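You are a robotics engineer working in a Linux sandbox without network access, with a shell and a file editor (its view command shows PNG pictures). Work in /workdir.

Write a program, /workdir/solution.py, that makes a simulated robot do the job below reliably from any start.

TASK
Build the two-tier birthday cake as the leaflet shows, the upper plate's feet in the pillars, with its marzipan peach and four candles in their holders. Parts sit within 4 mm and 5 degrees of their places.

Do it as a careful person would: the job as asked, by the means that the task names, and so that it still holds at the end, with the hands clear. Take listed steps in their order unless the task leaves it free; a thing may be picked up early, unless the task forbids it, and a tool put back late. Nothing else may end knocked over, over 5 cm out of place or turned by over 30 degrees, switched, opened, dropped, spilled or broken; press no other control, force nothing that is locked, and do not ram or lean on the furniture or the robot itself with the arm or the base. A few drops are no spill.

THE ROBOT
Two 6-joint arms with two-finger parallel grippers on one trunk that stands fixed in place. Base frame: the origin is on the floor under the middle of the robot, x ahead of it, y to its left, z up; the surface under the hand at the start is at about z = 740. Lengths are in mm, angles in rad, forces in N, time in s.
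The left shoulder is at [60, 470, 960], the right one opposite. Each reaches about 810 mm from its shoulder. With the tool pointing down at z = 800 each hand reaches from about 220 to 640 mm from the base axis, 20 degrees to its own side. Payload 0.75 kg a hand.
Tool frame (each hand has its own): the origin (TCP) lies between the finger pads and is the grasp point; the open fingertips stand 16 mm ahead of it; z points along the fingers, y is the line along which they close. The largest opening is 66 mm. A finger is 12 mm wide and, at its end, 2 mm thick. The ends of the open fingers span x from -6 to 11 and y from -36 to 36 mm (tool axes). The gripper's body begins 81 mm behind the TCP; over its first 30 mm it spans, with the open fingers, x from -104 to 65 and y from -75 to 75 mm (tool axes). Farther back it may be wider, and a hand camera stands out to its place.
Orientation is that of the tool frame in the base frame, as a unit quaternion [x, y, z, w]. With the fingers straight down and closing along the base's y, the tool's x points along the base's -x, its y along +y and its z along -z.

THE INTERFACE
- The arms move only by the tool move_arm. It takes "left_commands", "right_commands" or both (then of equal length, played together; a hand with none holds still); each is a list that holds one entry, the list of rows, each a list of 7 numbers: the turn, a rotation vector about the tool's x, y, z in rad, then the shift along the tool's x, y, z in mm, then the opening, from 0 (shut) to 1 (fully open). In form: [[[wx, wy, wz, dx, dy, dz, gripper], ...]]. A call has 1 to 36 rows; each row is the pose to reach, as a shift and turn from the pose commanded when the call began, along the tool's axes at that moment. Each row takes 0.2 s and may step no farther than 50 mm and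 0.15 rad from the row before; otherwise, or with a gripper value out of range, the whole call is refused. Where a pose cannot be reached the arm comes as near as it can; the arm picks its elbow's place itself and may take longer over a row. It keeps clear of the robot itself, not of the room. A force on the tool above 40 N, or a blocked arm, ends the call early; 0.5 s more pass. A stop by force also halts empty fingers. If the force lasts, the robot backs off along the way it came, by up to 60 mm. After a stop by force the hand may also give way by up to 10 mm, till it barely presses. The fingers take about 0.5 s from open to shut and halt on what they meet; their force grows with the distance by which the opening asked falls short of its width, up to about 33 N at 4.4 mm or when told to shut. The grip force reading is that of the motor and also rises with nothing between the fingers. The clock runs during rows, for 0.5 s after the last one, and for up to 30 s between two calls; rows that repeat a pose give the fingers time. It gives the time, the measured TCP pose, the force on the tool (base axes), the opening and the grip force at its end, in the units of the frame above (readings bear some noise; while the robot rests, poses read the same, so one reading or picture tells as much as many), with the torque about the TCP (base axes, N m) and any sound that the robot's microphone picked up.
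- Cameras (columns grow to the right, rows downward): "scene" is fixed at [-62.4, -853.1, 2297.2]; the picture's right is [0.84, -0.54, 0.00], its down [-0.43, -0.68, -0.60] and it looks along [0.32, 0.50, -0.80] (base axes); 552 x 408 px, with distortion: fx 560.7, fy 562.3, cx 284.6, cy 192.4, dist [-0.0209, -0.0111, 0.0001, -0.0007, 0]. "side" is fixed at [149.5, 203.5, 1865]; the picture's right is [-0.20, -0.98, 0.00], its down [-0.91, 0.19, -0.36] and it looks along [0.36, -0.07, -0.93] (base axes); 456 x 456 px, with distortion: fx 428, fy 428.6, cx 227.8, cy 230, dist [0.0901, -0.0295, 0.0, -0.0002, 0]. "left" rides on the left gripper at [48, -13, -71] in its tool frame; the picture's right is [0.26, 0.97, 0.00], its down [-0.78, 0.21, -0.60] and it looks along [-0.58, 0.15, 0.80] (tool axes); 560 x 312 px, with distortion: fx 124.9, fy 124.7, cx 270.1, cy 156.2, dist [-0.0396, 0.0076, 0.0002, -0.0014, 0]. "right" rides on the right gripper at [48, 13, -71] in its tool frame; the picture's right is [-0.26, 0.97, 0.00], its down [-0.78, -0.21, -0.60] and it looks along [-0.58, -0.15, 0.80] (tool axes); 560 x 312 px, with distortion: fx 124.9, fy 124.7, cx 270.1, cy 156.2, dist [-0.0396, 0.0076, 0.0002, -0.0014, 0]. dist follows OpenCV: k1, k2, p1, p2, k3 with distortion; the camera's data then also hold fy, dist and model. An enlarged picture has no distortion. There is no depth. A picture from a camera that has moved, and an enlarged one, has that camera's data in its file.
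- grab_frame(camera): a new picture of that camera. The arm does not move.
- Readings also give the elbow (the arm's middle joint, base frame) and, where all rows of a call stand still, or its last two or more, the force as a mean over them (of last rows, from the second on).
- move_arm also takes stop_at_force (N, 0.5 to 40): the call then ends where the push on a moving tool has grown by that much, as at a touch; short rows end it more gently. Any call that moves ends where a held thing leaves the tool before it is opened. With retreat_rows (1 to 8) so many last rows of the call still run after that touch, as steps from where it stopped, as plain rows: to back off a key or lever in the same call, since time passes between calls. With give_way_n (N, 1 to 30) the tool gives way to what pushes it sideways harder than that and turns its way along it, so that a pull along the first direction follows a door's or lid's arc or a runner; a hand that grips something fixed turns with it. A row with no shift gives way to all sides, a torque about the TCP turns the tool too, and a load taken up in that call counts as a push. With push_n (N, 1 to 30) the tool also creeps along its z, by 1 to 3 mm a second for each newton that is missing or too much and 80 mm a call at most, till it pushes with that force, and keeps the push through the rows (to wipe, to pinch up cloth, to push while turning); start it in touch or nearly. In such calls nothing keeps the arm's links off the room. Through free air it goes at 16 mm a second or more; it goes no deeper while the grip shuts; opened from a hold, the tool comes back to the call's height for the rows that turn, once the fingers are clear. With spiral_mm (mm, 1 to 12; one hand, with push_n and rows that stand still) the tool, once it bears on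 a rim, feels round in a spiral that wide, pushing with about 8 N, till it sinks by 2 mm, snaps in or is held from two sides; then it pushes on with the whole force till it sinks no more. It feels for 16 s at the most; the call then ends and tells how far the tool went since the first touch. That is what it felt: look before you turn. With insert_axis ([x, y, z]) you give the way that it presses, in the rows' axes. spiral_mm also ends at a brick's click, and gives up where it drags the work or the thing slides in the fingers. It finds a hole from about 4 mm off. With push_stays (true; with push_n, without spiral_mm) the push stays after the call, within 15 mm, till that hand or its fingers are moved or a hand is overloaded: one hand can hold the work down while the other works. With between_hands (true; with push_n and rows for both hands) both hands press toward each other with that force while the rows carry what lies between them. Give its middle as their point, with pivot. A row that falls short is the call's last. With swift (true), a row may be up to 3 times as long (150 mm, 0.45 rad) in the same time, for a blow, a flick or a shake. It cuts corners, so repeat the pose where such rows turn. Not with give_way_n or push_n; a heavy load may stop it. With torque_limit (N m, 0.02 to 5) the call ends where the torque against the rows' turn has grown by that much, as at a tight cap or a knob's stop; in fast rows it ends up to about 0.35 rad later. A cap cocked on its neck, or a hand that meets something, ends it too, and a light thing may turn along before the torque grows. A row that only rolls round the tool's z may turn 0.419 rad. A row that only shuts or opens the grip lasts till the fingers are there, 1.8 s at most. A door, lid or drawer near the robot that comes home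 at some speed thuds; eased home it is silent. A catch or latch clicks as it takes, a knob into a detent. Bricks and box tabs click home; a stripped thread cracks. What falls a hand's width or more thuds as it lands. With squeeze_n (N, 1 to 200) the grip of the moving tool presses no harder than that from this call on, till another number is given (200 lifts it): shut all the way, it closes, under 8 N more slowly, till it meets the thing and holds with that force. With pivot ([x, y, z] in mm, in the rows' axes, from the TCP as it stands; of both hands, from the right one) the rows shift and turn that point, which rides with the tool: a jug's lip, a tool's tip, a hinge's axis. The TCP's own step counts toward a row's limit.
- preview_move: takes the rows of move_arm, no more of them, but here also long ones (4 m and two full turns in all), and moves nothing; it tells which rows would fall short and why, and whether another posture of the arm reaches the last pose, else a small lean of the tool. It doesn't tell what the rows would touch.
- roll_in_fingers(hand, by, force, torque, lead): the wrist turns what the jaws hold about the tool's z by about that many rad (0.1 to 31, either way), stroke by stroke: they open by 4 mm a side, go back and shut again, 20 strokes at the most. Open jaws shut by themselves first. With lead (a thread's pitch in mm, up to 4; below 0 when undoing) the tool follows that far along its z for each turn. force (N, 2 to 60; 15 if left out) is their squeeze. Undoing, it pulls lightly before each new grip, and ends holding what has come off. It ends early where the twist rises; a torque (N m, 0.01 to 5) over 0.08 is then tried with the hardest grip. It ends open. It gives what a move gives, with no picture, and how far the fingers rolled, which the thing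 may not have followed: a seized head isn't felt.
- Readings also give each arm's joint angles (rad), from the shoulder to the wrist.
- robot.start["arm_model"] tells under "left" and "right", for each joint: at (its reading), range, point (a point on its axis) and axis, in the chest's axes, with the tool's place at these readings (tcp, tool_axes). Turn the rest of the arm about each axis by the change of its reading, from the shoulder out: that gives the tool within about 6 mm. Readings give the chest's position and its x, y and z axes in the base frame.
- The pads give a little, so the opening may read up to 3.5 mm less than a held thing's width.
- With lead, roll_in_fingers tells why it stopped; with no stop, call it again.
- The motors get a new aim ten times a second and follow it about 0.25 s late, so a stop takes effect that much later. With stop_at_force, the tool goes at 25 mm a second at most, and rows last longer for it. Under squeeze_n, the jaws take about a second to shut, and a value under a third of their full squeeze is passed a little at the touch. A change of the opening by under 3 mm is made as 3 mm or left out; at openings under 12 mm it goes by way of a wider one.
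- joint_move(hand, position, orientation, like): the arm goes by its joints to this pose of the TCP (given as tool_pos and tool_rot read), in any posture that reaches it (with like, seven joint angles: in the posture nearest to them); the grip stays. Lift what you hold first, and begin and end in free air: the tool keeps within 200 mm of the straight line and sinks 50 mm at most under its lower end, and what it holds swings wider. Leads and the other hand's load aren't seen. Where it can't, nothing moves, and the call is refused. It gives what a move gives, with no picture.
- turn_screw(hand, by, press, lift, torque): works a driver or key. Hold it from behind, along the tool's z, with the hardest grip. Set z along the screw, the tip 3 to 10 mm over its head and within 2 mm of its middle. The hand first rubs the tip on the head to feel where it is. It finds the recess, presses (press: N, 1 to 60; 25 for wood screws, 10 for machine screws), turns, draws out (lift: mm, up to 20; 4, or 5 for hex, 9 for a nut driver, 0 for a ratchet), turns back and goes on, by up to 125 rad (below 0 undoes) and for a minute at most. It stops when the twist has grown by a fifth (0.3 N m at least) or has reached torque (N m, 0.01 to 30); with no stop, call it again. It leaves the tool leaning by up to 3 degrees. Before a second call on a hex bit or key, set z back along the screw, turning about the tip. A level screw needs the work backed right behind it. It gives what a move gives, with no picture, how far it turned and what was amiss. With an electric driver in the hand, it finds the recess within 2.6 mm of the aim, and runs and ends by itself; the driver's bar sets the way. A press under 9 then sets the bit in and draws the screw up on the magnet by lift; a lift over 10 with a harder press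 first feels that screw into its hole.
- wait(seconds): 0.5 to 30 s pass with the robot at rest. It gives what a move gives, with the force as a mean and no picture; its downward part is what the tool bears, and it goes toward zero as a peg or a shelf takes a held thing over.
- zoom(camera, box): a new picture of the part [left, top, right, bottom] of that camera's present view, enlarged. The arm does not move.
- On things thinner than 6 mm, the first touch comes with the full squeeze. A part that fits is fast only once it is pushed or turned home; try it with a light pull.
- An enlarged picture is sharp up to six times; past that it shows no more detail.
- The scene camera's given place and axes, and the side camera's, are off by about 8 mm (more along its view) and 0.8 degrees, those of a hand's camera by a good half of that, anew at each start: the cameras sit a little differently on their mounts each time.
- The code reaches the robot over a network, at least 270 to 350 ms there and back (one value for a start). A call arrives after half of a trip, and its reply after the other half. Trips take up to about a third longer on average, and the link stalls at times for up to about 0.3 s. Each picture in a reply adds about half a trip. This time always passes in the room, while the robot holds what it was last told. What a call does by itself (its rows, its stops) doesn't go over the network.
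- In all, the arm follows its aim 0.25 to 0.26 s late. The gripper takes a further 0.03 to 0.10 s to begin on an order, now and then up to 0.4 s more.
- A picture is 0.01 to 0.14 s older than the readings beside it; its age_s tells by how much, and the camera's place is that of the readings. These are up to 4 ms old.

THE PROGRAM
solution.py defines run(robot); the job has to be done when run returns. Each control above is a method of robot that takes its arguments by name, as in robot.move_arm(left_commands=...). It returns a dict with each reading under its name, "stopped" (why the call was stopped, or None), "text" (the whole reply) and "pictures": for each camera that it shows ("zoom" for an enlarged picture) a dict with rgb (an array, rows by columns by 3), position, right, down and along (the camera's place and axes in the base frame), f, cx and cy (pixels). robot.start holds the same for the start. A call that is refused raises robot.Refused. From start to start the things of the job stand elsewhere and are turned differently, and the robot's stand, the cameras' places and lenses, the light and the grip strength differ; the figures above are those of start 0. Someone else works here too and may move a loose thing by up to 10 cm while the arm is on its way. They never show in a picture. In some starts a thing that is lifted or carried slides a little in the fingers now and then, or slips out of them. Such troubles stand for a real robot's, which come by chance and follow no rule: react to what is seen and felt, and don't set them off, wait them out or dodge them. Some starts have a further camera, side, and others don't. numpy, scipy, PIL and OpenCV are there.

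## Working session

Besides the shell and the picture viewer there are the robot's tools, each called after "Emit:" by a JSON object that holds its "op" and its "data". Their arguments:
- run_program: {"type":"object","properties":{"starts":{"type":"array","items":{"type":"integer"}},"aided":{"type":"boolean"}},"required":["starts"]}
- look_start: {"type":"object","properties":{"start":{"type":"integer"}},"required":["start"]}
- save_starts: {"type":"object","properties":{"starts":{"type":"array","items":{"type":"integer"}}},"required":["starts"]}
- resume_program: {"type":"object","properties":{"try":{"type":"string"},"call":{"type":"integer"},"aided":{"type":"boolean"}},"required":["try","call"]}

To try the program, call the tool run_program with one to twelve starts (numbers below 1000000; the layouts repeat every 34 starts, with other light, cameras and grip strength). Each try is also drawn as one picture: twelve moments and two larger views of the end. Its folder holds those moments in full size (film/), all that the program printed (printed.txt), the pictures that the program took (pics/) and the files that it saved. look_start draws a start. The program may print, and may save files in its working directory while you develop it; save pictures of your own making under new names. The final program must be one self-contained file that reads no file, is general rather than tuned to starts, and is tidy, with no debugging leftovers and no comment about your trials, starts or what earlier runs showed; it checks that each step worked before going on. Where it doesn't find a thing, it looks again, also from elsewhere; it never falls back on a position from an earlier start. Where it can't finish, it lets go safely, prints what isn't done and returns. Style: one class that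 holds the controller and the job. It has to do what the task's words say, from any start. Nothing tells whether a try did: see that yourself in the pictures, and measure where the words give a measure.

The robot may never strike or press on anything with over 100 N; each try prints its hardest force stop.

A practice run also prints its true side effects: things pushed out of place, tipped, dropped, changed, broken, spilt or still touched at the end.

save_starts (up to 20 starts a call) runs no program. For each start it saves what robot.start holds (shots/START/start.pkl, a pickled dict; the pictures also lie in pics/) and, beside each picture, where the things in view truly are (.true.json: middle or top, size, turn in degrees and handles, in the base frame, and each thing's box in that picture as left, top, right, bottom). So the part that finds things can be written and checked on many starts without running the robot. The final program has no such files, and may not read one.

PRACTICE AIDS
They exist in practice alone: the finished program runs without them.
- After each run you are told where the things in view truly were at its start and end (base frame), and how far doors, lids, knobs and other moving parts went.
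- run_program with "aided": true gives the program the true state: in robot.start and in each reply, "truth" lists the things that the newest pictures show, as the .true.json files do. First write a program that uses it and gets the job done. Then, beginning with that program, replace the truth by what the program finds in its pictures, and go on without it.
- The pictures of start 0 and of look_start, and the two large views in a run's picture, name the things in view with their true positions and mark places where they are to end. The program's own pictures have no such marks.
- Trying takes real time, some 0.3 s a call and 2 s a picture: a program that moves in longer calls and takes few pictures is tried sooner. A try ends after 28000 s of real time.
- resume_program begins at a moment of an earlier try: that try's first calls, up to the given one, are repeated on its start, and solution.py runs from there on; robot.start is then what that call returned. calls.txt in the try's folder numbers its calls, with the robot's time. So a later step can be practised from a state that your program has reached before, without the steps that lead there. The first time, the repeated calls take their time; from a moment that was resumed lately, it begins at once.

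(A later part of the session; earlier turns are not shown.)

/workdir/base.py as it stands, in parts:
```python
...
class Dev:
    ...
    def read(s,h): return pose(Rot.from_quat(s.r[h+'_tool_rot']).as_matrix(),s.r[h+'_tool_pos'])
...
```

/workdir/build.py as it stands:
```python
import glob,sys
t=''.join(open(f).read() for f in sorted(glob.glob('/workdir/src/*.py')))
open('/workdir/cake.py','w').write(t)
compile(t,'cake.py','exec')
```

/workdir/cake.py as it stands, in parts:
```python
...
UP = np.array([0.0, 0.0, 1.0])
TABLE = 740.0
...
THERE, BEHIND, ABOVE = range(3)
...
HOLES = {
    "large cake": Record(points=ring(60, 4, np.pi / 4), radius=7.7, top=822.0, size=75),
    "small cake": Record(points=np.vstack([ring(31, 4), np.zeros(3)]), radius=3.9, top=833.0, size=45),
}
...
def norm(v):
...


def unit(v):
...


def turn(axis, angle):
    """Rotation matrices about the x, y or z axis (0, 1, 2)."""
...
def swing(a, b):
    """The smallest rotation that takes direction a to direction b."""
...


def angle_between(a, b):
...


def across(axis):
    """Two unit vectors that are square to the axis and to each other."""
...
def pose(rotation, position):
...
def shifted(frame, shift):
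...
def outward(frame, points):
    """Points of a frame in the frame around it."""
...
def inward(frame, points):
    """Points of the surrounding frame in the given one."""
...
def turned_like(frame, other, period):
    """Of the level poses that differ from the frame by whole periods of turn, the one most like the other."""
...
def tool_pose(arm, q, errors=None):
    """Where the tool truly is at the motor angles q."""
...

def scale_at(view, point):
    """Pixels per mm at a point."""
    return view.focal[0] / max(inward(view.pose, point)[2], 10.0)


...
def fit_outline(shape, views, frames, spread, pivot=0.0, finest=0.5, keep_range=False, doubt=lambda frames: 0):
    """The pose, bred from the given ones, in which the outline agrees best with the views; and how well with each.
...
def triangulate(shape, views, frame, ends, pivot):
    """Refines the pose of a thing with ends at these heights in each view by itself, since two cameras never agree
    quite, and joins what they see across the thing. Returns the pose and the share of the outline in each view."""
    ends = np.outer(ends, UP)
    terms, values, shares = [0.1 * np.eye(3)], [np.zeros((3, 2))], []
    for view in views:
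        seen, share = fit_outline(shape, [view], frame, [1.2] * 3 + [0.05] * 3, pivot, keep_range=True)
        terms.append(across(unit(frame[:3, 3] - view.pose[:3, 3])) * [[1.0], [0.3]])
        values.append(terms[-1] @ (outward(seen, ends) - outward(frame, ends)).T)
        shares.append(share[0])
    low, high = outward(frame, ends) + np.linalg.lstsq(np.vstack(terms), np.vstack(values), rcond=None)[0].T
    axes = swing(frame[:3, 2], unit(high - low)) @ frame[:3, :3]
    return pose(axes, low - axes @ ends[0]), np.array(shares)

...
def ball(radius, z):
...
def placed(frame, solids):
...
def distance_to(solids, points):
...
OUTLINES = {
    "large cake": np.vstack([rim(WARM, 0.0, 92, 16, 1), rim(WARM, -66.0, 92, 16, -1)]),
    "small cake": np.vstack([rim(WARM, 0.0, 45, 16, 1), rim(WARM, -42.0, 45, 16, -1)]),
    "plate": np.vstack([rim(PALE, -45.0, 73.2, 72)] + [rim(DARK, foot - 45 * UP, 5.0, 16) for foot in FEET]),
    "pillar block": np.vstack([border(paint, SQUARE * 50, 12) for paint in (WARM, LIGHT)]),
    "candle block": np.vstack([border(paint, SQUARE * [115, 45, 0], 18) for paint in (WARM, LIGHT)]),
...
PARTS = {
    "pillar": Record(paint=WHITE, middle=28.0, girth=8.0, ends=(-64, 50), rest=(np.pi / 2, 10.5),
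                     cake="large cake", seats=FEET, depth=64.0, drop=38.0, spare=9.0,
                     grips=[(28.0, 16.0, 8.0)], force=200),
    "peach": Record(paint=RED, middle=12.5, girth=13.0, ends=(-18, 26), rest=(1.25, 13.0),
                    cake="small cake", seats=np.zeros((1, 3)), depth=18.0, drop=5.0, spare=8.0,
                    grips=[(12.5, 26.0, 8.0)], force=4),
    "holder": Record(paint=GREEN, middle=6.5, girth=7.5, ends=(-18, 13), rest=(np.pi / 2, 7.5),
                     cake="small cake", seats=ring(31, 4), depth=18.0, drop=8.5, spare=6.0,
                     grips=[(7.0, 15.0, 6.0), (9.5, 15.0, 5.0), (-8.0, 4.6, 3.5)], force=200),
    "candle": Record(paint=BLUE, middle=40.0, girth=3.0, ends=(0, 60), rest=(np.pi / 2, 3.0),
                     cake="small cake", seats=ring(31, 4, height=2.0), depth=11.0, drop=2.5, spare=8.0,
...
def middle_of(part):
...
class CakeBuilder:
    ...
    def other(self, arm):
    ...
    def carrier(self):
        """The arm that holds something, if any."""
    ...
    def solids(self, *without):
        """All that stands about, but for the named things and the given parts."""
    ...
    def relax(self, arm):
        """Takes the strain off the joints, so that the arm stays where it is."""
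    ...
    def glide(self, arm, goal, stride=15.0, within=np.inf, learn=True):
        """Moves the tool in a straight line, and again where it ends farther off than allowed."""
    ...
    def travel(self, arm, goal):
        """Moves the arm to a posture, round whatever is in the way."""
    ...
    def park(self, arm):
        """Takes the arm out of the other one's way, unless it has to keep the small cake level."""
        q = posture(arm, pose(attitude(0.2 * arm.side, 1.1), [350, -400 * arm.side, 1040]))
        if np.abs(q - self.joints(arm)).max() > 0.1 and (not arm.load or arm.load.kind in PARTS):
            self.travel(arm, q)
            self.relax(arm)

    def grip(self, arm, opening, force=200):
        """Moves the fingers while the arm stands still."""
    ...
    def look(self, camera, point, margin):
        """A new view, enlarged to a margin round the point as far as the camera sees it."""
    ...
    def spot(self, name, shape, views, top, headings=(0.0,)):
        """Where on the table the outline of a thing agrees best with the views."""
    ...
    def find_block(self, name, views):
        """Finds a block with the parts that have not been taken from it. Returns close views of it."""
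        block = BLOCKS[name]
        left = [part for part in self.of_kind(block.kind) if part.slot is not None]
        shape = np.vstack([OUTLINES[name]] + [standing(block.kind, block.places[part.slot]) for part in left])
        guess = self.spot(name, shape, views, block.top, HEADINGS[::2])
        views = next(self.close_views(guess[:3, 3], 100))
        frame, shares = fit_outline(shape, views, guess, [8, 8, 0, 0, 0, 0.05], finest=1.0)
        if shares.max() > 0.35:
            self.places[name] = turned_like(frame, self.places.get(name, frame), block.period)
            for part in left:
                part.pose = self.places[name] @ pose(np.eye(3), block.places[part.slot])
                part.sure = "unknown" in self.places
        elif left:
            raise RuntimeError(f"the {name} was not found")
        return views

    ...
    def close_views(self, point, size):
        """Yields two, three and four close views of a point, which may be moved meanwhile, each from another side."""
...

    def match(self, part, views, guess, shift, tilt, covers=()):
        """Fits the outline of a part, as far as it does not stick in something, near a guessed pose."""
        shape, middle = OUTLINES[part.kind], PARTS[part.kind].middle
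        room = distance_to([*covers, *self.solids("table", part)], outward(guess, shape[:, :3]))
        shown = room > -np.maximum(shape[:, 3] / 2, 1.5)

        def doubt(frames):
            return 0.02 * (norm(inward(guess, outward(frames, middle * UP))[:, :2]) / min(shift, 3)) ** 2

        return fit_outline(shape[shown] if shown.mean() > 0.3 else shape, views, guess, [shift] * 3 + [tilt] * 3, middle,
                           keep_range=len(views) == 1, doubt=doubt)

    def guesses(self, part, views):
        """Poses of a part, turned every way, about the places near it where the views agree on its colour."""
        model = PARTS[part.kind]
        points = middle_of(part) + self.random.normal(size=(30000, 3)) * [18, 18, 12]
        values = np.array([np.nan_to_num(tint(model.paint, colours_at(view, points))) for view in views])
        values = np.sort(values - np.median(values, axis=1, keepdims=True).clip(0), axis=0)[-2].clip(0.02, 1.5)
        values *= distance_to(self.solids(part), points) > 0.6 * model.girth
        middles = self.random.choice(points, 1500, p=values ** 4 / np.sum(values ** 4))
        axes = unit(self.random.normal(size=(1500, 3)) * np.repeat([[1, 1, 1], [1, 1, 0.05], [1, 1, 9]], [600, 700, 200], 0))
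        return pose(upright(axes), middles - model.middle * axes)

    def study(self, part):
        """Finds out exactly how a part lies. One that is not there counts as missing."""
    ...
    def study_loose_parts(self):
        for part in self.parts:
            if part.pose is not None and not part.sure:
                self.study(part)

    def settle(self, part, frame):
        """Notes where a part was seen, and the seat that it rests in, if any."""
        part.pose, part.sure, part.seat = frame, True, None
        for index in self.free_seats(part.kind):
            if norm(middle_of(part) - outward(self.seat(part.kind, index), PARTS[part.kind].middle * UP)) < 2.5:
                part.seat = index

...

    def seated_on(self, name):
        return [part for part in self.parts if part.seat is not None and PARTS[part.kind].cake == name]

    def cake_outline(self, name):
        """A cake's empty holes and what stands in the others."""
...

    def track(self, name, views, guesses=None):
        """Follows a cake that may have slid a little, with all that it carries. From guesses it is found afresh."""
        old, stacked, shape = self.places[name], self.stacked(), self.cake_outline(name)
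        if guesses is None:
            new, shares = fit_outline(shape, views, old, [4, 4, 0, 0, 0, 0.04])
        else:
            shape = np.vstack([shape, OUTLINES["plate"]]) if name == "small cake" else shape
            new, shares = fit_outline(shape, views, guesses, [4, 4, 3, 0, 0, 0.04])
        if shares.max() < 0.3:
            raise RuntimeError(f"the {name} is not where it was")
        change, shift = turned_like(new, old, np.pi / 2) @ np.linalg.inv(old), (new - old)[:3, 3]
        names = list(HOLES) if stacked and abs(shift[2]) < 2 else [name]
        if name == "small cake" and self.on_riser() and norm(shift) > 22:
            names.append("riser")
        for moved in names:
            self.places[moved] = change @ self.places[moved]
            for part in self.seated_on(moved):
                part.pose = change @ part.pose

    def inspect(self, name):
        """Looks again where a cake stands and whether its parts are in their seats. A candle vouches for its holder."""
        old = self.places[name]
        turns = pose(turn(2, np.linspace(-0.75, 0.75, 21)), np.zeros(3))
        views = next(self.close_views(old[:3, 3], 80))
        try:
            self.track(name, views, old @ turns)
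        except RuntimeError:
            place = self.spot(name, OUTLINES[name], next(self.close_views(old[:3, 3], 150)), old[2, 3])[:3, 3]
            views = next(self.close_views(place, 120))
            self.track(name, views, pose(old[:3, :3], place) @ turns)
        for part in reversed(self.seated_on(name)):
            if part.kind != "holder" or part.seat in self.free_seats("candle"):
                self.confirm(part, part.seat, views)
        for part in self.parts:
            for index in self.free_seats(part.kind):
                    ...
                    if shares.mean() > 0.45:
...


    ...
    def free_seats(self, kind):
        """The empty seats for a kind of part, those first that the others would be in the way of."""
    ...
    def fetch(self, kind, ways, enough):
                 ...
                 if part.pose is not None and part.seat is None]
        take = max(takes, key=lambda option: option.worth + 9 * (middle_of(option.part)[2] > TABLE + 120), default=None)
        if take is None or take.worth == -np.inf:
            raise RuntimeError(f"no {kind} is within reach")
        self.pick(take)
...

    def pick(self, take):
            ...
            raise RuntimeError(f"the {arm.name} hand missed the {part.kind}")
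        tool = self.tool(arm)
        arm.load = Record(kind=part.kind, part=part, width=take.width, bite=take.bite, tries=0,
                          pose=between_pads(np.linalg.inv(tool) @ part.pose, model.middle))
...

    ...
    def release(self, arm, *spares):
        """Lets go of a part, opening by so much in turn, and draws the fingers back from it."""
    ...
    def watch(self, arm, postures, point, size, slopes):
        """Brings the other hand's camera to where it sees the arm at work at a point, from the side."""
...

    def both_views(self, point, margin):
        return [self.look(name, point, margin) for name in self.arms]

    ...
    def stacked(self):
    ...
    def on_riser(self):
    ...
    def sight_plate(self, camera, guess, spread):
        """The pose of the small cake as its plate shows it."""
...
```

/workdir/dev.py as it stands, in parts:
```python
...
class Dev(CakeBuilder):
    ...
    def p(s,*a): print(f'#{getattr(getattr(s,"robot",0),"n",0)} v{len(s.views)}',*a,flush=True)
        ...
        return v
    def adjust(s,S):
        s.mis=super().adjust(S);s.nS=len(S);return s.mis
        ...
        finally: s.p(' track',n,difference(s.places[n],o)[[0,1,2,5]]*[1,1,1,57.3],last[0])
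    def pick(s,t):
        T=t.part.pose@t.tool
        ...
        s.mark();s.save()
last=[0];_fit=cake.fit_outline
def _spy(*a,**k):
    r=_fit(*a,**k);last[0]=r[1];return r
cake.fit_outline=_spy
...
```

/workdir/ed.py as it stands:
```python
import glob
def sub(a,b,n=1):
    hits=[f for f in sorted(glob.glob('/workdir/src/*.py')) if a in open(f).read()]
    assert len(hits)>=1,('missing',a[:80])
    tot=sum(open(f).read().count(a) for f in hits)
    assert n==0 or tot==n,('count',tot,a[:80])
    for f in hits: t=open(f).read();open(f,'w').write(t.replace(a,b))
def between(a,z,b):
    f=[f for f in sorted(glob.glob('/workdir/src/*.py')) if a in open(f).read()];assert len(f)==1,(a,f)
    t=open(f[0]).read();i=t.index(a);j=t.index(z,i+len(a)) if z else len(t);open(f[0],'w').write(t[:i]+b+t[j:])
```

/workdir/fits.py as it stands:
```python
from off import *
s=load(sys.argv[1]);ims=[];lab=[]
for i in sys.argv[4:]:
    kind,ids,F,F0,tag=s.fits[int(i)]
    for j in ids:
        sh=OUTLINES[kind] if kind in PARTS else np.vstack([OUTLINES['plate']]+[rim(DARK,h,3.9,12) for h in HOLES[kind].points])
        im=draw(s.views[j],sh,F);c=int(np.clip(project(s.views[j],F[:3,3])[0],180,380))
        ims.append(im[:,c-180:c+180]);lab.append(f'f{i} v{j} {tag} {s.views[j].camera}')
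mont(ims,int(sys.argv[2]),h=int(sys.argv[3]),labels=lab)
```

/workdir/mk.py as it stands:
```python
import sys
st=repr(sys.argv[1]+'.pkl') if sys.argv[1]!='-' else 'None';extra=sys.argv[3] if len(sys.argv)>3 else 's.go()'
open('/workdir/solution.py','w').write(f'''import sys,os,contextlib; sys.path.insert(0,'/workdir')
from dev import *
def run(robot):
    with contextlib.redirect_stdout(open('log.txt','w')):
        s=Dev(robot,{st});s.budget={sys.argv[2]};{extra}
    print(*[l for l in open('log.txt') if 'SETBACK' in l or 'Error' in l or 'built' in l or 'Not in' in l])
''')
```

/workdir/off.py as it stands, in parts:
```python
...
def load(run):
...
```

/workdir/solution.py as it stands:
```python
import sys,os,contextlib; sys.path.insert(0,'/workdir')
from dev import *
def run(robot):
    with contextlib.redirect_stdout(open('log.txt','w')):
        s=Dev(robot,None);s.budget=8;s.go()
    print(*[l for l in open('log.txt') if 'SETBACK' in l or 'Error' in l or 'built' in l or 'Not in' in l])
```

```bash
cd /workdir; cat > t6.py <<'E'
from off import *
for run in sys.argv[1:]:
    s=load(run);out=[]
    for i,(k,ids,F,F0,tag) in enumerate(list(s.fits)):
        if tag!='sight_load': continue
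        V=[s.views[j] for j in ids];own=min(V,key=lambda v:v.gaps[v.camera]);T=own.tools[own.camera]
        out.append(f'{i}{k[0]}{(tool_pose(s.arms[own.camera],own.joints)-T)[:3,3].round(1).tolist()}')
    print(*out)
E
python3 t6.py 041_start35 041_start52; sed -n '1076,1092p' runs/041_start35/calls.txt
```

```text
17p[-0.0, -0.5, -0.2] 18p[0.4, -0.0, 0.3] 21p[0.2, -0.5, 0.1] 22p[-0.1, -0.3, -0.4] 25p[-0.2, 0.1, -2.6] 26p[0.2, 0.1, -0.3] 29p[0.1, -0.1, -0.4] 30p[0.2, -0.5, -0.3] 43p[0.4, 0.1, -0.6] 44p[0.2, -0.4, -0.2] 50h[-0.2, -0.1, -1.2] 51h[-0.1, -0.1, -0.0] 54h[-0.1, -0.0, -0.8] 55h[0.5, -0.2, -0.9] 61h[-0.2, -0.2, -2.5] 62h[0.1, -0.3, -0.4] 65h[-0.1, 0.0, -0.4] 66h[0.3, -0.4, -0.2] 69c[-0.2, -0.2, -0.1] 70c[-0.0, 0.0, 0.2] 76c[0.3, 0.1, -0.5] 77c[-0.1, 0.0, -0.6] 87c[0.1, -0.2, -1.6] 88c[0.1, -0.0, -0.1] 91c[-0.0, -0.0, -1.0] 92c[0.1, 0.5, 0.4] 95c[0.3, 0.0, -0.5] 96c[0.1, -0.4, -0.2] 118c[-0.0, -0.5, -0.8] 119c[0.1, 0.0, -0.7] 137c[-0.2, -0.4, 0.9] 138c[0.3, -0.1, 0.7] 141c[0.1, -0.3, -0.5] 142c[-0.1, -0.3, 0.5]
15p[-0.0, -0.1, -1.5] 16p[-0.1, -0.4, -0.1] 19p[-0.1, -0.0, -0.7] 20p[-0.2, -0.4, -0.1] 23p[-0.2, -0.1, -0.2] 24p[-0.1, -0.2, 0.0] 27p[-0.4, 0.0, -1.1] 28p[0.0, -0.0, 0.1] 38p[0.9, -0.5, -0.6] 39p[0.3, 0.2, 0.6] 45h[-0.1, -0.3, -0.8] 46h[0.0, -0.3, 0.1] 49h[-0.9, -0.4, -2.3] 50h[0.3, -0.4, 0.3] 56h[-0.2, -0.3, -0.8] 57h[-0.1, -0.2, -0.1] 60h[0.4, -0.6, 0.6] 61h[-0.3, 0.2, 0.1] 64c[0.8, -0.3, -1.8] 65c[-0.1, -0.0, -0.6] 71c[0.3, -0.2, -0.6] 72c[-0.3, 0.5, -0.8] 75c[0.2, -0.2, -0.4] 76c[0.1, 0.3, -1.0] 79c[-0.2, 0.0, -0.5] 80c[0.3, -0.2, -0.3] 90c[0.0, 0.1, -0.4] 91c[-0.0, -0.3, -0.1] 94c[0.4, -0.2, -0.6] 95c[0.2, -0.1, 0.1]
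1076 1345.8 s zoom
1077 1347.3 s joint_move
1078 1348.4 s joint_move
1079 1349.4 s joint_move
1080 1350.5 s joint_move
1081 1351.5 s joint_move
1082 1352.6 s joint_move
1083 1352.9 s zoom
1084 1353.4 s zoom
1085 1355.0 s joint_move
1086 1356.0 s joint_move
1087 1357.0 s joint_move
1088 1358.0 s joint_move
1089 1359.1 s joint_move
1090 1360.2 s joint_move
1091 1361.2 s joint_move
1092 1362.3 s joint_move
```

```bash
cd /workdir; cat > e4.py <<'E'
from ed import *
sub('''across(unit(frame[:3, 3] - view.pose[:3, 3])) * [[1.0], [0.3]])''','''sight_axes(view, frame[:3, 3]) * [[1.0], [0.3]] * np.clip(4 * share[0] - 0.4, 0, 1))''')
sub('''def scale_at(''','''def sight_axes(view, point):
    """The level and the upward direction across the line of sight to a point."""
    return across(unit(point - view.pose[:3, 3]))


def scale_at(''')
between('''    def match(self, part''','''    def guesses(''','''    def match(self, part, views, guess, shift, tilt, covers=()):
        """Fits the outline of a part, as far as it does not stick in something, near a guessed pose."""
        shape, model = OUTLINES[part.kind], PARTS[part.kind]
        room = distance_to([*covers, *self.solids("table", part)], outward(guess, shape[:, :3]))
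        shown = room > -np.maximum(shape[:, 3] / 2, 1.5)
        shape = shape[shown] if shown.mean() > 0.3 else shape
        middle, both = model.middle * UP, views[0].camera != views[-1].camera

        def doubt(frames):
            return 0.02 * norm((inward(guess, outward(frames, middle)) - middle) / [3, 3, 6]) ** 2

        fit = fit_outline(shape, views, guess, [shift] * 3 + [tilt] * 3, model.middle, 1.0 if both else 0.5,
                          keep_range=len(views) == 1, doubt=doubt)
        return triangulate(shape, views, fit[0], model.ends, model.middle) if both else fit

''')
between('''    def settle(self''','''    def seated_on(''','''    def settle(self, part, frame, slack=5.0):
        """Notes where a part was seen, and the seat that it rests in, if any."""
        model = PARTS[part.kind]
        part.pose, part.sure, part.seat = frame, True, None
        leaning = model.slender and angle_between(frame[:3, 2], UP) > 0.075
        for index in self.free_seats(part.kind):
            miss = middle_of(part) - outward(self.seat(part.kind, index), model.middle * UP)
            if norm(miss[:2]) < slack and abs(miss[2]) < 2.8 and not leaning:
                part.seat = index

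    def confirm(self, part, index, views):
        """Checks by the views, or else by closer ones, where a part is that should be in a seat."""
        frame, shares = self.match(part, views, self.seat(part.kind, index), 1.5, 0.0)
        self.settle(part, frame, 2.5)
        if shares.max() < 0.3 or part.seat is None:
            self.study(part)

''')
between('''    def track(self''','''    def inspect(''','''    def track(self, name, views):
        """Follows a cake that may have slid or turned a little."""
        old, shape = self.places[name], self.cake_outline(name)
        if name == "small cake":
            shape = np.vstack([shape, OUTLINES["plate"]])
        turns = pose(turn(2, np.linspace(-0.75, 0.75, 21)), np.zeros(3))
        new, shares = fit_outline(shape, views, old @ turns, [4, 4, 3, 0, 0, 0.04])
        if shares.max() < 0.3:
            raise RuntimeError(f"the {name} is not where it was")
        self.move_cake(name, turned_like(new, old, np.pi / 2))

    def move_cake(self, name, new):
        """Notes a new pose of a cake and of all that goes with it."""
        old = self.places[name]
        change, shift = new @ np.linalg.inv(old), (new - old)[:3, 3]
        names = list(HOLES) if self.stacked() else [name]
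        if name == "small cake" and self.on_riser() and norm(shift) > 22:
            names.append("riser")
        for moved in names:
            own = change if moved == name == "small cake" else shifted(change, -shift * UP)
            self.places[moved] = own @ self.places[moved]
            for part in self.seated_on(moved):
                part.pose = own @ part.pose

''')
between('''        old = self.places[name]
        turns = pose(turn(2, np.linspace(-0.75, 0.75, 21)), np.zeros(3))
        views = next''','''        for part in reversed''','''        old = self.places[name]
        views = next(self.close_views(old[:3, 3], 80))
        try:
            self.track(name, views)
        except RuntimeError:
            place = self.spot(name, OUTLINES[name], next(self.close_views(old[:3, 3], 150)), old[2, 3])[:3, 3]
            views = next(self.close_views(place, 120))
            self.track(name, views, place - old[:3, 3])
''')
sub('''    def track(self, name, views):
        """Follows a cake that may have slid or turned a little."""''','''    def track(self, name, views, shift=0.0):
        """Follows a cake that may have turned, and slid a little more or less than the shift."""''')
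sub('''views, old @ turns, [4''','''views, shifted(old, shift) @ turns, [4''')
between('''        for part in self.parts:
            for index in self.free_seats(part.kind):
                if part.pose is None''','','''        for part in self.parts:
            for index in self.free_seats(part.kind) if PARTS[part.kind].cake == name else ():
                seat = self.seat(part.kind, index)
                if part.pose is None and not self.carrier():
                    frame, shares = self.match(part, views, seat, 1.5, 0.0)
                    if shares.mean() > 0.45:
                        self.settle(part, frame)
                elif part.pose is not None and part.seat is None and norm((part.pose - seat)[:3, 3]) < 12:
                    self.confirm(part, index, views)
''')
sub('''rest=(np.pi / 2, 10.5),''','''rest=(np.pi / 2, 10.5), slender=True,''')
sub('''rest=(1.25, 13.0),''','''rest=(1.25, 13.0), slender=False,''')
sub('''rest=(np.pi / 2, 7.5),''','''rest=(np.pi / 2, 7.5), slender=False,''')
sub('''rest=(np.pi / 2, 3.0),''','''rest=(np.pi / 2, 3.0), slender=True,''')
sub('''        take = max(takes, key=lambda option: option.worth + 9 * (middle_of(option.part)[2] > TABLE + 120), default=None)
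''','''        for take in takes:
            take.worth += 9 * (norm(inward(self.places["large cake"], middle_of(take.part))[:2]) < 95)
        take = max(takes, key=lambda option: option.worth, default=None)
''')
between('''    def both_views(''','','''    def both_views(self, point, margin, trims=(0.0, 0.0)):
        """A view from each hand, its camera's place corrected by its trim."""
        views = [self.look(name, point, margin) for name in self.arms]
        for view, trim in zip(views, trims):
            view.pose = shifted(view.pose, trim)
        return views

    def sight_seat(self, kind, index):
        """Sees with both cameras where a seat is. Returns the trims with which they agree on it."""
        name, place = PARTS[kind].cake, PARTS[kind].seats[index]
        cake, shape = self.places[name], self.cake_outline(name)
        shape = np.repeat(shape, np.where(norm((shape[:, :3] - place)[:, :2]) < 10, 2, 1), axis=0)
        seat, axes, misses = outward(cake, place), np.zeros((2, 2, 3)), np.zeros((2, 2))
        for k, view in enumerate(self.both_views(cake[:3, 3], HOLES[name].size)):
            frame, share = fit_outline(shape, [view], cake, [3, 3, 2, 0, 0, 0.015])
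            if share[0] > 0.2:
                axes[k] = sight_axes(view, seat)
                misses[k] = axes[k] @ (outward(frame, place) - seat)
        if not axes.any():
            raise RuntimeError(f"the {name} is not where it was")
        weights = np.array([1.0, 0.3])
        terms = (axes * weights[:, None] * [1, 1, 0]).reshape(4, 3)
        slide = np.linalg.solve(terms.T @ terms + 0.02 * np.eye(3), terms.T @ (misses * weights).ravel())
        self.move_cake(name, shifted(cake, slide))
        return np.einsum("vij,vi->vj", axes, axes @ slide - misses)

    def sight_load(self, arm, trims, play):
        """Sees with both cameras how a part sits in the hand. Returns its pose and how plain it is in each view."""
        load, model = arm.load, PARTS[arm.load.kind]
        self.relax(arm)
        point = outward(self.tool(arm) @ load.pose, (np.mean(model.ends) - 3) * UP)
        views = self.both_views(point, np.ptp(model.ends) / 2 + 12, trims)
        tool = tool_pose(arm, next(view.joints for view in views if view.camera == arm.name))
        covers = placed(tool, [ball(12.5, 8.0)]) if model.slender else []
        frame, shares = self.match(load.part, views, tool @ load.pose, play, 0.05 * play, covers)
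        return np.linalg.inv(tool) @ frame, shares

    def insert(self, arm, index, postures):
        """Puts the load into a seat, guided by both cameras."""
        load, part, model = arm.load, arm.load.part, PARTS[arm.load.kind]
        load.tries += 1
        self.park(self.other(arm))
        self.travel(arm, postures[ABOVE])
        self.relax(arm)
        self.watch(arm, postures, self.seat(load.kind, index)[:3, 3] + 20 * UP, HOLES[model.cake].size, (0.45, 0.8))
        trims = self.sight_seat(load.kind, index)
        seat, tip = self.seat(load.kind, index)[:3, 3], model.ends[0] * UP
        if distance_to(self.solids(), seat + (model.middle + 8) * UP) < 5:
            raise RuntimeError(f"something lies in the {load.kind}'s seat")

        def over_seat(height):
            frame = self.tool(arm) @ load.pose
            return pose(swing(frame[:3, 2], UP) @ frame[:3, :3], seat + height * UP) @ np.linalg.inv(load.pose)

        arm.way_out = self.tool(arm)
        for _ in range(3):
            self.glide(arm, over_seat(model.depth + 15))
            held, shares = self.sight_load(arm, trims, 2.0 + 2.0 * load.tries)
            if shares.min() < 0.12 or shares.mean() < 0.22:
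                raise RuntimeError(f"the {load.kind} can't be made out in the hand")
            surprise, load.pose = norm(outward(held, tip) - outward(load.pose, tip)), held
            if surprise < 2:
                break
        self.glide(arm, over_seat(model.depth + 5), within=0.6)
        for height in np.unique(np.maximum(model.depth - np.array([3, 6, 10, 18, 26]), model.drop))[::-1]:
            self.glide(arm, over_seat(height), learn=False)
            if (self.tool(arm) @ load.pose)[2, 3] > seat[2] + height + 5.5:
                break
        held = self.sight_load(arm, trims, 2.5)[0]
        miss = outward(self.tool(arm) @ held, tip) - seat - tip
        if miss[2] > model.depth - 3.5 or norm(miss[:2]) > 1.5 + load.tries:
            raise RuntimeError(f"the {load.kind} does not go into its seat")
        self.release(arm, model.spare)
        self.confirm(part, index, self.both_views(seat + model.middle * UP, np.ptp(model.ends) / 2 + 8, trims))
        if part.seat != index:
            raise RuntimeError(f"the {part.kind} is not home in its seat")
''')
sub('''            tool = self.tool(arm)
            frame = self.sight_plate(watcher''','''            self.relax(arm)
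            tool = self.tool(arm)
            frame = self.sight_plate(watcher''')
t=open('dev.py').read()
t=t.replace('''    def pick(s,t):''','''    def sight_seat(s,k,i):
        o=s.seat(k,i);del hist[:];t=super().sight_seat(k,i);s.p(' seat slid',(s.seat(k,i)-o)[:2,3].round(1),'trims',*t.round(1),np.ravel(hist));return t
    def pick(s,t):''').replace("last=[0];","last=[0];hist=[];").replace("last[0]=r[1];","last[0]=r[1];hist.append(r[1]);")
t=t.replace('''    def adjust(s,S):''','''    def both_views(s,*a):
        V=super().both_views(*a)
        for v in V: s.views[v.id].pose=v.pose
        return V
    def adjust(s,S):''')
open('dev.py','w').write(t)
E
python3 e4.py && python3 build.py
python3 mk.py - 8; python3 -m pyflakes cake.py 2>/dev/null | head
```

```text
(no output)
```

Emit:
{"op": "run_program", "data": {"starts": [35,38]}}

```text
start 35: the program ran to its end; ended at 1720 s after 1401 calls; force stops 0; side effects: none; picture: runs/042_start35/film.png
truly, at the start (base frame, mm): cake pillar middle [415.0, 265.0, 803.0], turned -91.0 degrees; cake pillar middle [415.0, 215.0, 803.0], turned -91.0 degrees; cake pillar middle [465.0, 264.0, 803.0], turned -91.0 degrees; cake pillar middle [465.0, 214.0, 803.0], turned -91.0 degrees; small cake middle [473.0, 388.0, 804.0], turned -83.0 degrees; candle holder middle [556.0, -305.0, 748.0], turned 139.0 degrees; birthday candle middle [509.0, -163.0, 776.0], turned -90.0 degrees; candle holder middle [396.0, -166.0, 748.0], turned 23.0 degrees; birthday candle middle [509.0, -208.0, 776.0], turned -90.0 degrees; candle holder middle [536.0, -131.0, 748.0], turned 68.0 degrees; birthday candle middle [509.0, -253.0, 776.0], turned -90.0 degrees; candle holder middle [550.0, -177.0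, 748.0], turned 1.0 degrees; birthday candle middle [509.0, -298.0, 776.0], turned -90.0 degrees; marzipan peach middle [418.0, -196.0, 755.0], turned -115.0 degrees; candle block middle [484.0, -250.0, 753.0], turned -90.0 degrees; large cake middle [529.0, 30.0, 781.0], turned -90.0 degrees
truly, at the end (base frame, mm): cake pillar middle [571.0, -13.0, 815.0], turned -85.0 degrees; cake pillar middle [487.0, -12.0, 815.0], turned -101.0 degrees; cake pillar middle [572.0, 72.0, 815.0], turned -136.0 degrees; cake pillar middle [486.0, 72.0, 815.0], turned -137.0 degrees; small cake middle [528.0, 30.0, 891.0], turned 180.0 degrees; candle holder middle [528.0, -2.0, 917.0], turned 168.0 degrees; birthday candle middle [560.0, 29.0, 952.0], turned -61.0 degrees; candle holder middle [560.0, 29.0, 917.0], turned 63.0 degrees; birthday candle middle [528.0, -1.0, 952.0], turned -85.0 degrees; candle holder middle [497.0, 30.0, 917.0], turned 75.0 degrees; birthday candle middle [529.0, 61.0, 952.0], turned -51.0 degrees; candle holder middle [529.0, 61.0, 917.0], turned 5.0 degrees; birthday candle middle [497.0, 31.0, 952.0], turned 137.0 degrees; marzipan peach middle [528.0, 30.0, 923.0], turned -176.0 degrees; wooden riser middle [474.0, 388.0, 763.0], turned -83.0 degrees; pillar block middle [442.0, 240.0, 760.0], turned -91.0 degrees
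#885 v135 SETBACK RuntimeError('the holder does not go into its seat') ['fill', 'insert']
 The cake is built.

start 38: the program ran to its end; ended at 1967 s after 1537 calls; force stops 0; side effects: none; picture: runs/042_start38/film.png
truly, at the start (base frame, mm): cake pillar middle [430.0, 341.0, 803.0], turned -124.0 degrees; cake pillar middle [402.0, 299.0, 803.0], turned -124.0 degrees; cake pillar middle [471.0, 313.0, 803.0], turned -124.0 degrees; cake pillar middle [443.0, 271.0, 803.0], turned -124.0 degrees; small cake middle [662.0, 294.0, 804.0], turned -87.0 degrees; candle holder middle [533.0, -289.0, 748.0], turned -74.0 degrees; birthday candle middle [456.0, -90.0, 776.0], turned -75.0 degrees; candle holder middle [424.0, -282.0, 748.0], turned -177.0 degrees; birthday candle middle [468.0, -134.0, 776.0], turned -75.0 degrees; candle holder middle [569.0, -339.0, 748.0], turned -137.0 degrees; birthday candle middle [480.0, -177.0, 776.0], turned -75.0 degrees; candle holder middle [398.0, -329.0, 748.0], turned -15.0 degrees; birthday candle middle [491.0, -221.0, 776.0], turned -75.0 degrees; marzipan peach middle [536.0, -387.0, 749.0], turned -35.0 degrees; candle block middle [455.0, -181.0, 753.0], turned -75.0 degrees; large cake middle [529.0, 80.0, 781.0], turned -90.0 degrees
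truly, at the end (base frame, mm): cake pillar middle [572.0, 123.0, 815.0], turned -89.0 degrees; cake pillar middle [487.0, 38.0, 815.0], turned -85.0 degrees; cake pillar middle [572.0, 38.0, 815.0], turned -79.0 degrees; cake pillar middle [487.0, 122.0, 815.0], turned -113.0 degrees; small cake middle [530.0, 80.0, 891.0], turned -90.0 degrees; candle holder middle [500.0, 80.0, 917.0], turned 126.0 degrees; birthday candle middle [562.0, 80.0, 952.0], turned -10.0 degrees; candle holder middle [531.0, 111.0, 917.0], turned 72.0 degrees; birthday candle middle [530.0, 50.0, 952.0], turned -51.0 degrees; candle holder middle [530.0, 50.0, 917.0], turned 162.0 degrees; birthday candle middle [531.0, 111.0, 952.0], turned -42.0 degrees; candle holder middle [562.0, 80.0, 917.0], turned 84.0 degrees; birthday candle middle [500.0, 80.0, 952.0], turned -47.0 degrees; marzipan peach middle [530.0, 80.0, 923.0], turned -95.0 degrees; pillar block middle [434.0, 306.0, 760.0], turned -124.0 degrees; candle block middle [454.0, -182.0, 753.0], turned -75.0 degrees
#671 v120 SETBACK RuntimeError('the holder does not lie as it did') ['fill', 'fetch', 'pick']
 #1458 v235 SETBACK RuntimeError('the candle does not go into its seat') ['fill', 'insert']
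 The cake is built.
```

```bash
cd /workdir; cat > lg.sh <<'E'
#!/bin/bash
# lg.sh RUN FROM TO [grep -v pattern]
awk -v a=$2 -v b=$3 '{n=$1;sub("#","",n); if(n+0>=a && n+0<=b) print}' runs/$1/log.txt | grep -v "split\|MARK${4:+\\|$4}" | sed 's/RuntimeError//; s/ v[0-9]* / /; s/  */ /g' | cut -c1-140
E
chmod +x lg.sh; grep -h 'seat slid' runs/042_start3*/log.txt | sed 's/  */ /g; s/ v[0-9]* seat slid//'; ./lg.sh 042_start35 855 885; ./lg.sh 042_start38 655 690;  ./lg.sh 042_start38 1428 1458
```

```text
#261 [ 0.1 -0.1] trims [0. 0. 0.] [-0. -0. -0.] [0. 0.74]
#320 [-0. 0.1] trims [-0.1 0.5 -0.4] [-0.1 -0.1 -0.2] [0.5 0.83]
#380 [-0.5 -0.1] trims [0. 0. 0.] [0.1 0. 0.1] [0.2 0.77]
#448 [ 0.6 -0. ] trims [-0. 0. -0.] [-0.1 -0. -0.1] [0.53 0.68]
#701 [ 0.1 -1. ] trims [-0. 0.3 -0.5] [ 0. -0. 0.] [0.76 0.79]
#807 [-0.9 0.4] trims [-0.1 -0.4 0.2] [-0.4 0.1 -0.6] [0.44 0.49]
#870 [0.5 0.1] trims [-0.5 0.5 -0.8] [-0. -0.1 -0.3] [0.68 0.55]
#920 [0.2 0.7] trims [ 0.3 -0.3 0.5] [0. 0.1 0.2] [0.66 0.57]
#1033 [ 0.1 -0.6] trims [-0. -0. 0.1] [0.2 0.1 0.3] [0.43 0.58]
#1097 [-0.7 -0.1] trims [ 0. -0.2 0.2] [0. 0. 0.] [0.48 0.43]
#1150 [-0.2 -0.3] trims [ 0.1 -0.2 0.2] [-1.2 -0. -1.2] [0.46 0.31]
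#1217 [-0.3 0.9] trims [ 0. -0.5 0.5] [-0.4 0.1 -0.4] [0.38 0.56]
#1272 [ 0.2 -0.1] trims [-0. 0.5 -0.7] [-0.2 -0.1 -0.2] [0.39 0.51]
#1348 [0.1 0.1] trims [ 0.1 0.4 -0.6] [-0.3 0. -0.3] [0.41 0.41]
#260 [-0.7 0.2] trims [0. 0. 0.] [0.1 0. 0.2] [0. 0.74]
#312 [0.4 0.7] trims [-0.2 0.9 -0.8] [0.5 0.1 0.6] [0.43 0.79]
#372 [ 1.4 -2. ] trims [ 0.9 11.6 -10.1] [ 0.9 -1. 1.2] [0.26 0.69]
#444 [-0.9 0.7] trims [-0. -0.1 0.1] [ 0.2 -0. 0.3] [0.63 0.64]
#633 [-0.3 0.2] trims [-0.1 0.1 -0.3] [-0.2 -0.4 -0.8] [0.79 0.73]
#896 [-0.3 -0.2] trims [ 0. 0.4 -0.5] [-0.5 -0.1 -0.5] [0.66 0.66]
#965 [ 0.3 -0.3] trims [ 0.1 -0. 0.1] [-0.2 -0.3 -0.9] [0.67 0.5 ]
#1083 [-0.1 0.6] trims [ 0. 0.2 -0.7] [-0.3 -0.1 -0.3] [0.48 0.66]
#1205 [-0.8 -0.3] trims [-0.5 0.1 -1. ] [ 0. -0.5 -0.5] [0.47 0.58]
#1259 [0.3 0.2] trims [-0.1 0.1 -0.2] [-0.2 -0.4 -0.5] [0.52 0.43]
#1326 [ 0.4 -0.7] trims [ 0.2 -0.3 0.3] [-0.6 -0.1 -0.7] [0.45 0.48]
#1383 [ 0.9 -0.4] trims [ 0.3 -0.4 0.6] [-0.6 -0.2 -0.8] [0.46 0.53]
#1438 [-0.5 0.4] trims [ 0.2 -0.4 0.6] [-0.7 -0.1 -0.7] [0.37 0.4 ]
#1495 [ 0.4 -0.9] trims [ 0.3 -0.5 0.6] [-0.6 -0.1 -0.6] [0.42 0.41]
#855 at [0.1 0.6 0.4] 0.2
#860 gap 14.1 23.6
#860 INSERT holder 1 head 60 [524.83 3.17 919.85] [ 0.67 0.69 1.59 -0.58 -0.71 0.4 ]
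#870 seat slid [0.5 0.1] trims [-0.5 0.5 -0.8] [-0. -0.1 -0.3] [0.68 0.55]
#876 f54 sight_load holder [525.1, 3.0, 958.3] t1.6@-134 [0.33 0.49] d [-0.4 -0.2 -1.6]
#878 at [-0.1 0.1 0.3] 0.2
#880 at [ 0.5 -0. 1.1] 0.4
#881 at [-0.7 0.7 0.2] 0.3
#882 at [-0.5 -0. -1.1] 0.2
#885 f55 sight_load holder [526.2, 3.1, 933.0] t7.9@1 [0.35 0.37] d [ 0.7 -0. 0.1]
#885 SETBACK ('the holder does not go into its seat') ['fill', 'insert']
#662 f45 confirm peach [536.0, 74.7, 931.7] t2.4@137 [0.54 0.61] d [-0.2 -0.2 -0.6]
#662 PICK holder right [395.9, -343.9, 747.3] t89.3@-106 worth 0.90 w15.0 slope 77 inpart -5 head -170 camup False
#671 f46 pick holder [395.4, -343.2, 747.2] t89.3@-106 [0.01] d [-0.4 0.7 -0.1]
#671 gap 24.2 0.0
#671 SETBACK ('the holder does not lie as it did') ['fill', 'fetch', 'pick']
#687 track small cake [-0.02 0.14 0.25 0.07] [0.67 0.66]
#687 f47 confirm peach [535.8, 75.0, 931.6] t0.0@0 [0.7 0.63] d [-0.3 -0.1 -0.9]
#1428 gap 4.4 32.6
#1428 INSERT candle 1 head 18 [505.81 74.31 921.98] [ 1.03 0.85 0.89 -1.05 0.8 1.31]
#1438 seat slid [-0.5 0.4] trims [ 0.2 -0.4 0.6] [-0.7 -0.1 -0.7] [0.37 0.4 ]
#1444 f110 sight_load candle [504.3, 74.6, 987.7] t0.3@-133 [0.42 0.46] d [-0.2 -0.9 0.2]
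#1451 at [ 0.4 -0.3 -3.3] 0.4
#1453 at [-0.2 0.9 0.3] 0.2
#1454 at [-0.1 -0.2 -2. ] 0.1
#1455 at [1. 0.3 1.2] 0.5
#1458 f111 sight_load candle [506.5, 75.1, 967.5] t2.9@-145 [0.51 0.57] d [ 0.1 -0.2 2.3]
#1458 SETBACK ('the candle does not go into its seat') ['fill', 'insert']
```

```bash
cd /workdir; python3 fits.py 042_start38 4 312 110 111 46 112; ./lg.sh 042_start38 688 900 '   at\|confirm' | head -40
```

```text
#701 f48 study holder [396.1, -343.8, 746.8] t71.3@-113 [0. 0.01] d [ 0.2 0.1 -0.5]
#701 f49 study holder [441.3, -302.9, 752.8] t128.1@-59 [0.16 0.19] d [ 0.2 -0.1 -0.2]
#763 f50 study candle [459.2, -96.3, 785.6] t2.3@30 [0.32 0.62] d [-1.3 -0.7 -0.4]
#763 f51 study candle [459.1, -96.3, 785.7] t2.5@29 [0.32 0.62] d [-0.3 -0.3 -0. ]
#768 f52 study candle [459.5, -96.2, 785.0] t2.3@27 [0.3 0.61 0.51] d [-1. -0.6 -1. ]
#768 f53 study candle [459.0, -96.2, 802.2] t3.3@-172 [0.21 0.34 0.46] d [ 0. -0. 0.2]
#775 f54 study candle [471.3, -140.0, 784.1] t1.0@27 [0.5 0.29] d [-0.3 -0.8 -1.9]
#775 f55 study candle [473.9, -152.0, 805.8] t121.6@102 [0.5 0.27] d [-0. -0. -0.]
#780 f56 study candle [471.0, -139.8, 784.6] t2.5@4 [0.47 0.27 0.64] d [-0.6 -0.5 -1.4]
#780 f57 study candle [471.0, -139.8, 784.6] t2.5@6 [0.48 0.28 0.63] d [-0.2 -0.5 -0.9]
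#787 f58 study candle [482.4, -182.9, 784.2] t2.2@4 [0.5 0.4] d [-0.4 -0. -1.8]
#787 f59 study candle [482.4, -182.8, 784.2] t2.2@-0 [0.49 0.39] d [-0.1 -0. -0.8]
#791 f60 study candle [482.6, -182.5, 785.2] t1.5@-57 [0.5 0.39 0.56] d [-0.2 0.4 -0.8]
#791 f61 study candle [482.6, -182.5, 785.1] t1.5@-57 [0.48 0.38 0.55] d [ 0.1 0. -0.1]
#799 f62 study candle [492.9, -225.3, 785.0] t2.8@-55 [0.37 0.47] d [-1. 1.2 -1. ]
#799 f63 study candle [492.4, -224.9, 785.0] t4.6@-47 [0.35 0.47] d [ 0.4 -0.2 -0.2]
#803 f64 study candle [493.4, -226.9, 785.4] t1.6@36 [0.32 0.41 0.58] d [-0.5 -0.4 -0.6]
#803 f65 study candle [493.5, -226.8, 784.9] t1.9@40 [0.32 0.43 0.56] d [-0.2 -0.1 -1. ]
#810 f66 study holder [325.0, -368.5, 746.9] t17.0@-26 [0.17 0.25] d [ 0. -0.8 -0.6]
#810 f67 study holder [325.5, -367.9, 747.8] t90.4@-130 [0.52 0.53] d [ 0. 0. -0.]
#810 PICK holder right [325.5, -367.9, 747.8] t90.4@-130 worth 0.90 w15.0 slope 72 inpart -5 head 154 camup False
#815 f68 pick holder [325.1, -366.4, 747.8] t90.4@-130 [0.57] d [-0.4 1.5 0. ]
#828 gap 14.0 33.3
#838 release [314.5, 11.8, 747.5] t89.9@53
#859 f69 study holder [321.5, 18.2, 746.9] t89.1@52 [0.53 0.49] d [ 3. 1.3 -0.6]
#859 f70 study holder [321.4, 18.2, 746.9] t89.1@52 [0.53 0.49] d [-0. -0. -0.]
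#859 PICK holder left [321.5, 18.2, 746.9] t89.1@52 worth 4.09 w15.0 slope 51 inpart 35 head -101 camup False
#864 f71 pick holder [321.2, 18.0, 747.0] t89.1@52 [0.57] d [-0.3 -0.2 0.1]
#883 gap 14.0 33.3
#883 INSERT holder 3 head -96 [567.12 74.77 919.98] [ 0.41 0.86 0.87 -2.2 -1.25 1.62]
#896 seat slid [-0.3 -0.2] trims [ 0. 0.4 -0.5] [-0.5 -0.1 -0.5] [0.66 0.66]
```

View /workdir/v.png

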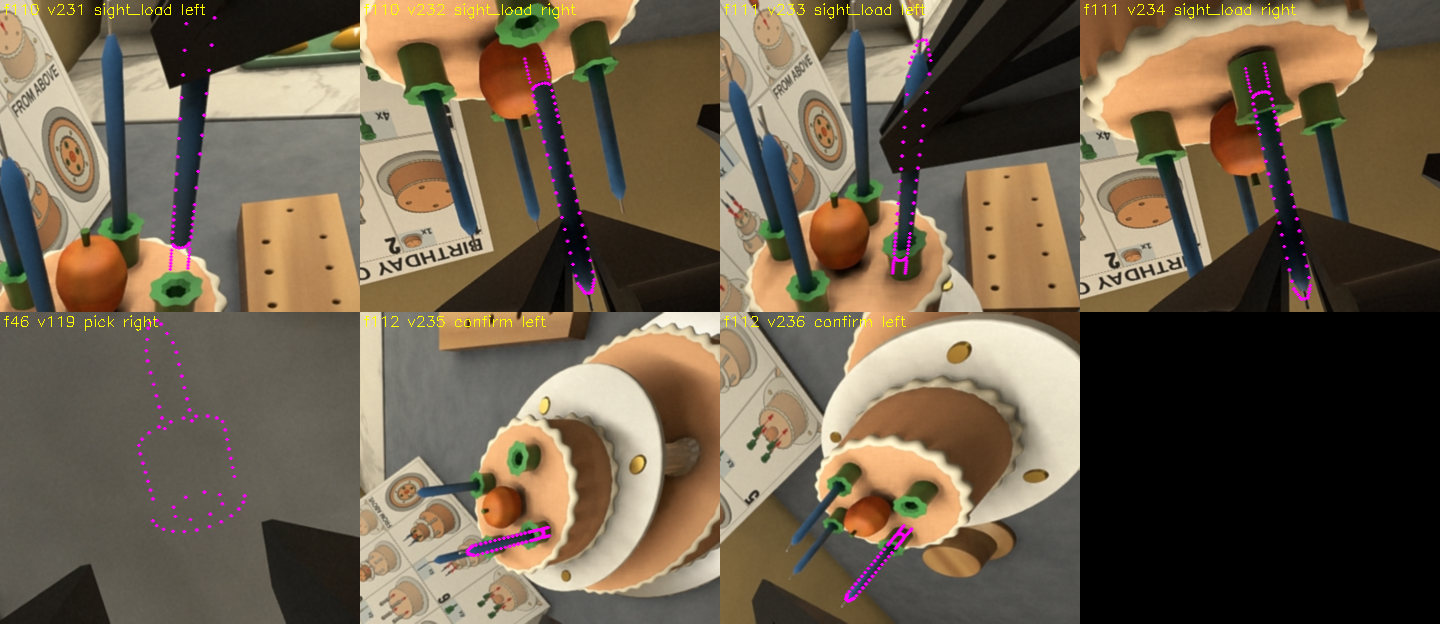

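```bash
cd /workdir; cat > e5.py <<'E'
from ed import *
sub('''        self.glide(arm, over_seat(model.depth + 5), within=0.6)
''','''        for height in (11, 7, 3.5):
            self.glide(arm, over_seat(model.depth + height))
''')
sub('''        miss = outward(self.tool(arm) @ held, tip) - seat - tip
''','''        point = tip if model.slender else model.middle * UP
        miss = outward(self.tool(arm) @ held, point) - seat - point
''')
sub('''                part.pose = self.places[name] @ pose(np.eye(3), block.places[part.slot])
                part.sure = "unknown" in self.places
''','''                part.sure = part.pose is not None or "unknown" in self.places
                part.pose = self.places[name] @ pose(np.eye(3), block.places[part.slot])
''')
between('''        seat, axes, misses = outward''','''    def sight_load''','''        seat, views = outward(cake, place), self.both_views(cake[:3, 3], HOLES[name].size)
        frames, shares = zip(*(fit_outline(shape, [view], cake, [3, 3, 2, 0, 0, 0.015]) for view in views))
        axes, shares = np.array([sight_axes(view, seat) for view in views]), np.ravel(shares)
        misses, weights = np.einsum("vij,vj->vi", axes, outward(np.array(frames), place) - seat), np.array([1.0, 0.3])
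        if shares.max() < 0.25:
            raise RuntimeError(f"the {name} is not where it was")
        for least in (0.25, shares.max()):
            axes[shares < least] = 0
            terms = (axes * weights[:, None] * [1, 1, 0]).reshape(4, 3)
            slide = np.linalg.solve(terms.T @ terms + 0.02 * np.eye(3), terms.T @ (misses * weights).ravel())
            trims = np.einsum("vij,vi->vj", axes, axes @ slide - misses)
            if norm(trims).max() < 3:
                break
        self.move_cake(name, shifted(cake, slide))
        return trims

''')
E
python3 e5.py && python3 build.py
```

```text
(no output)
```

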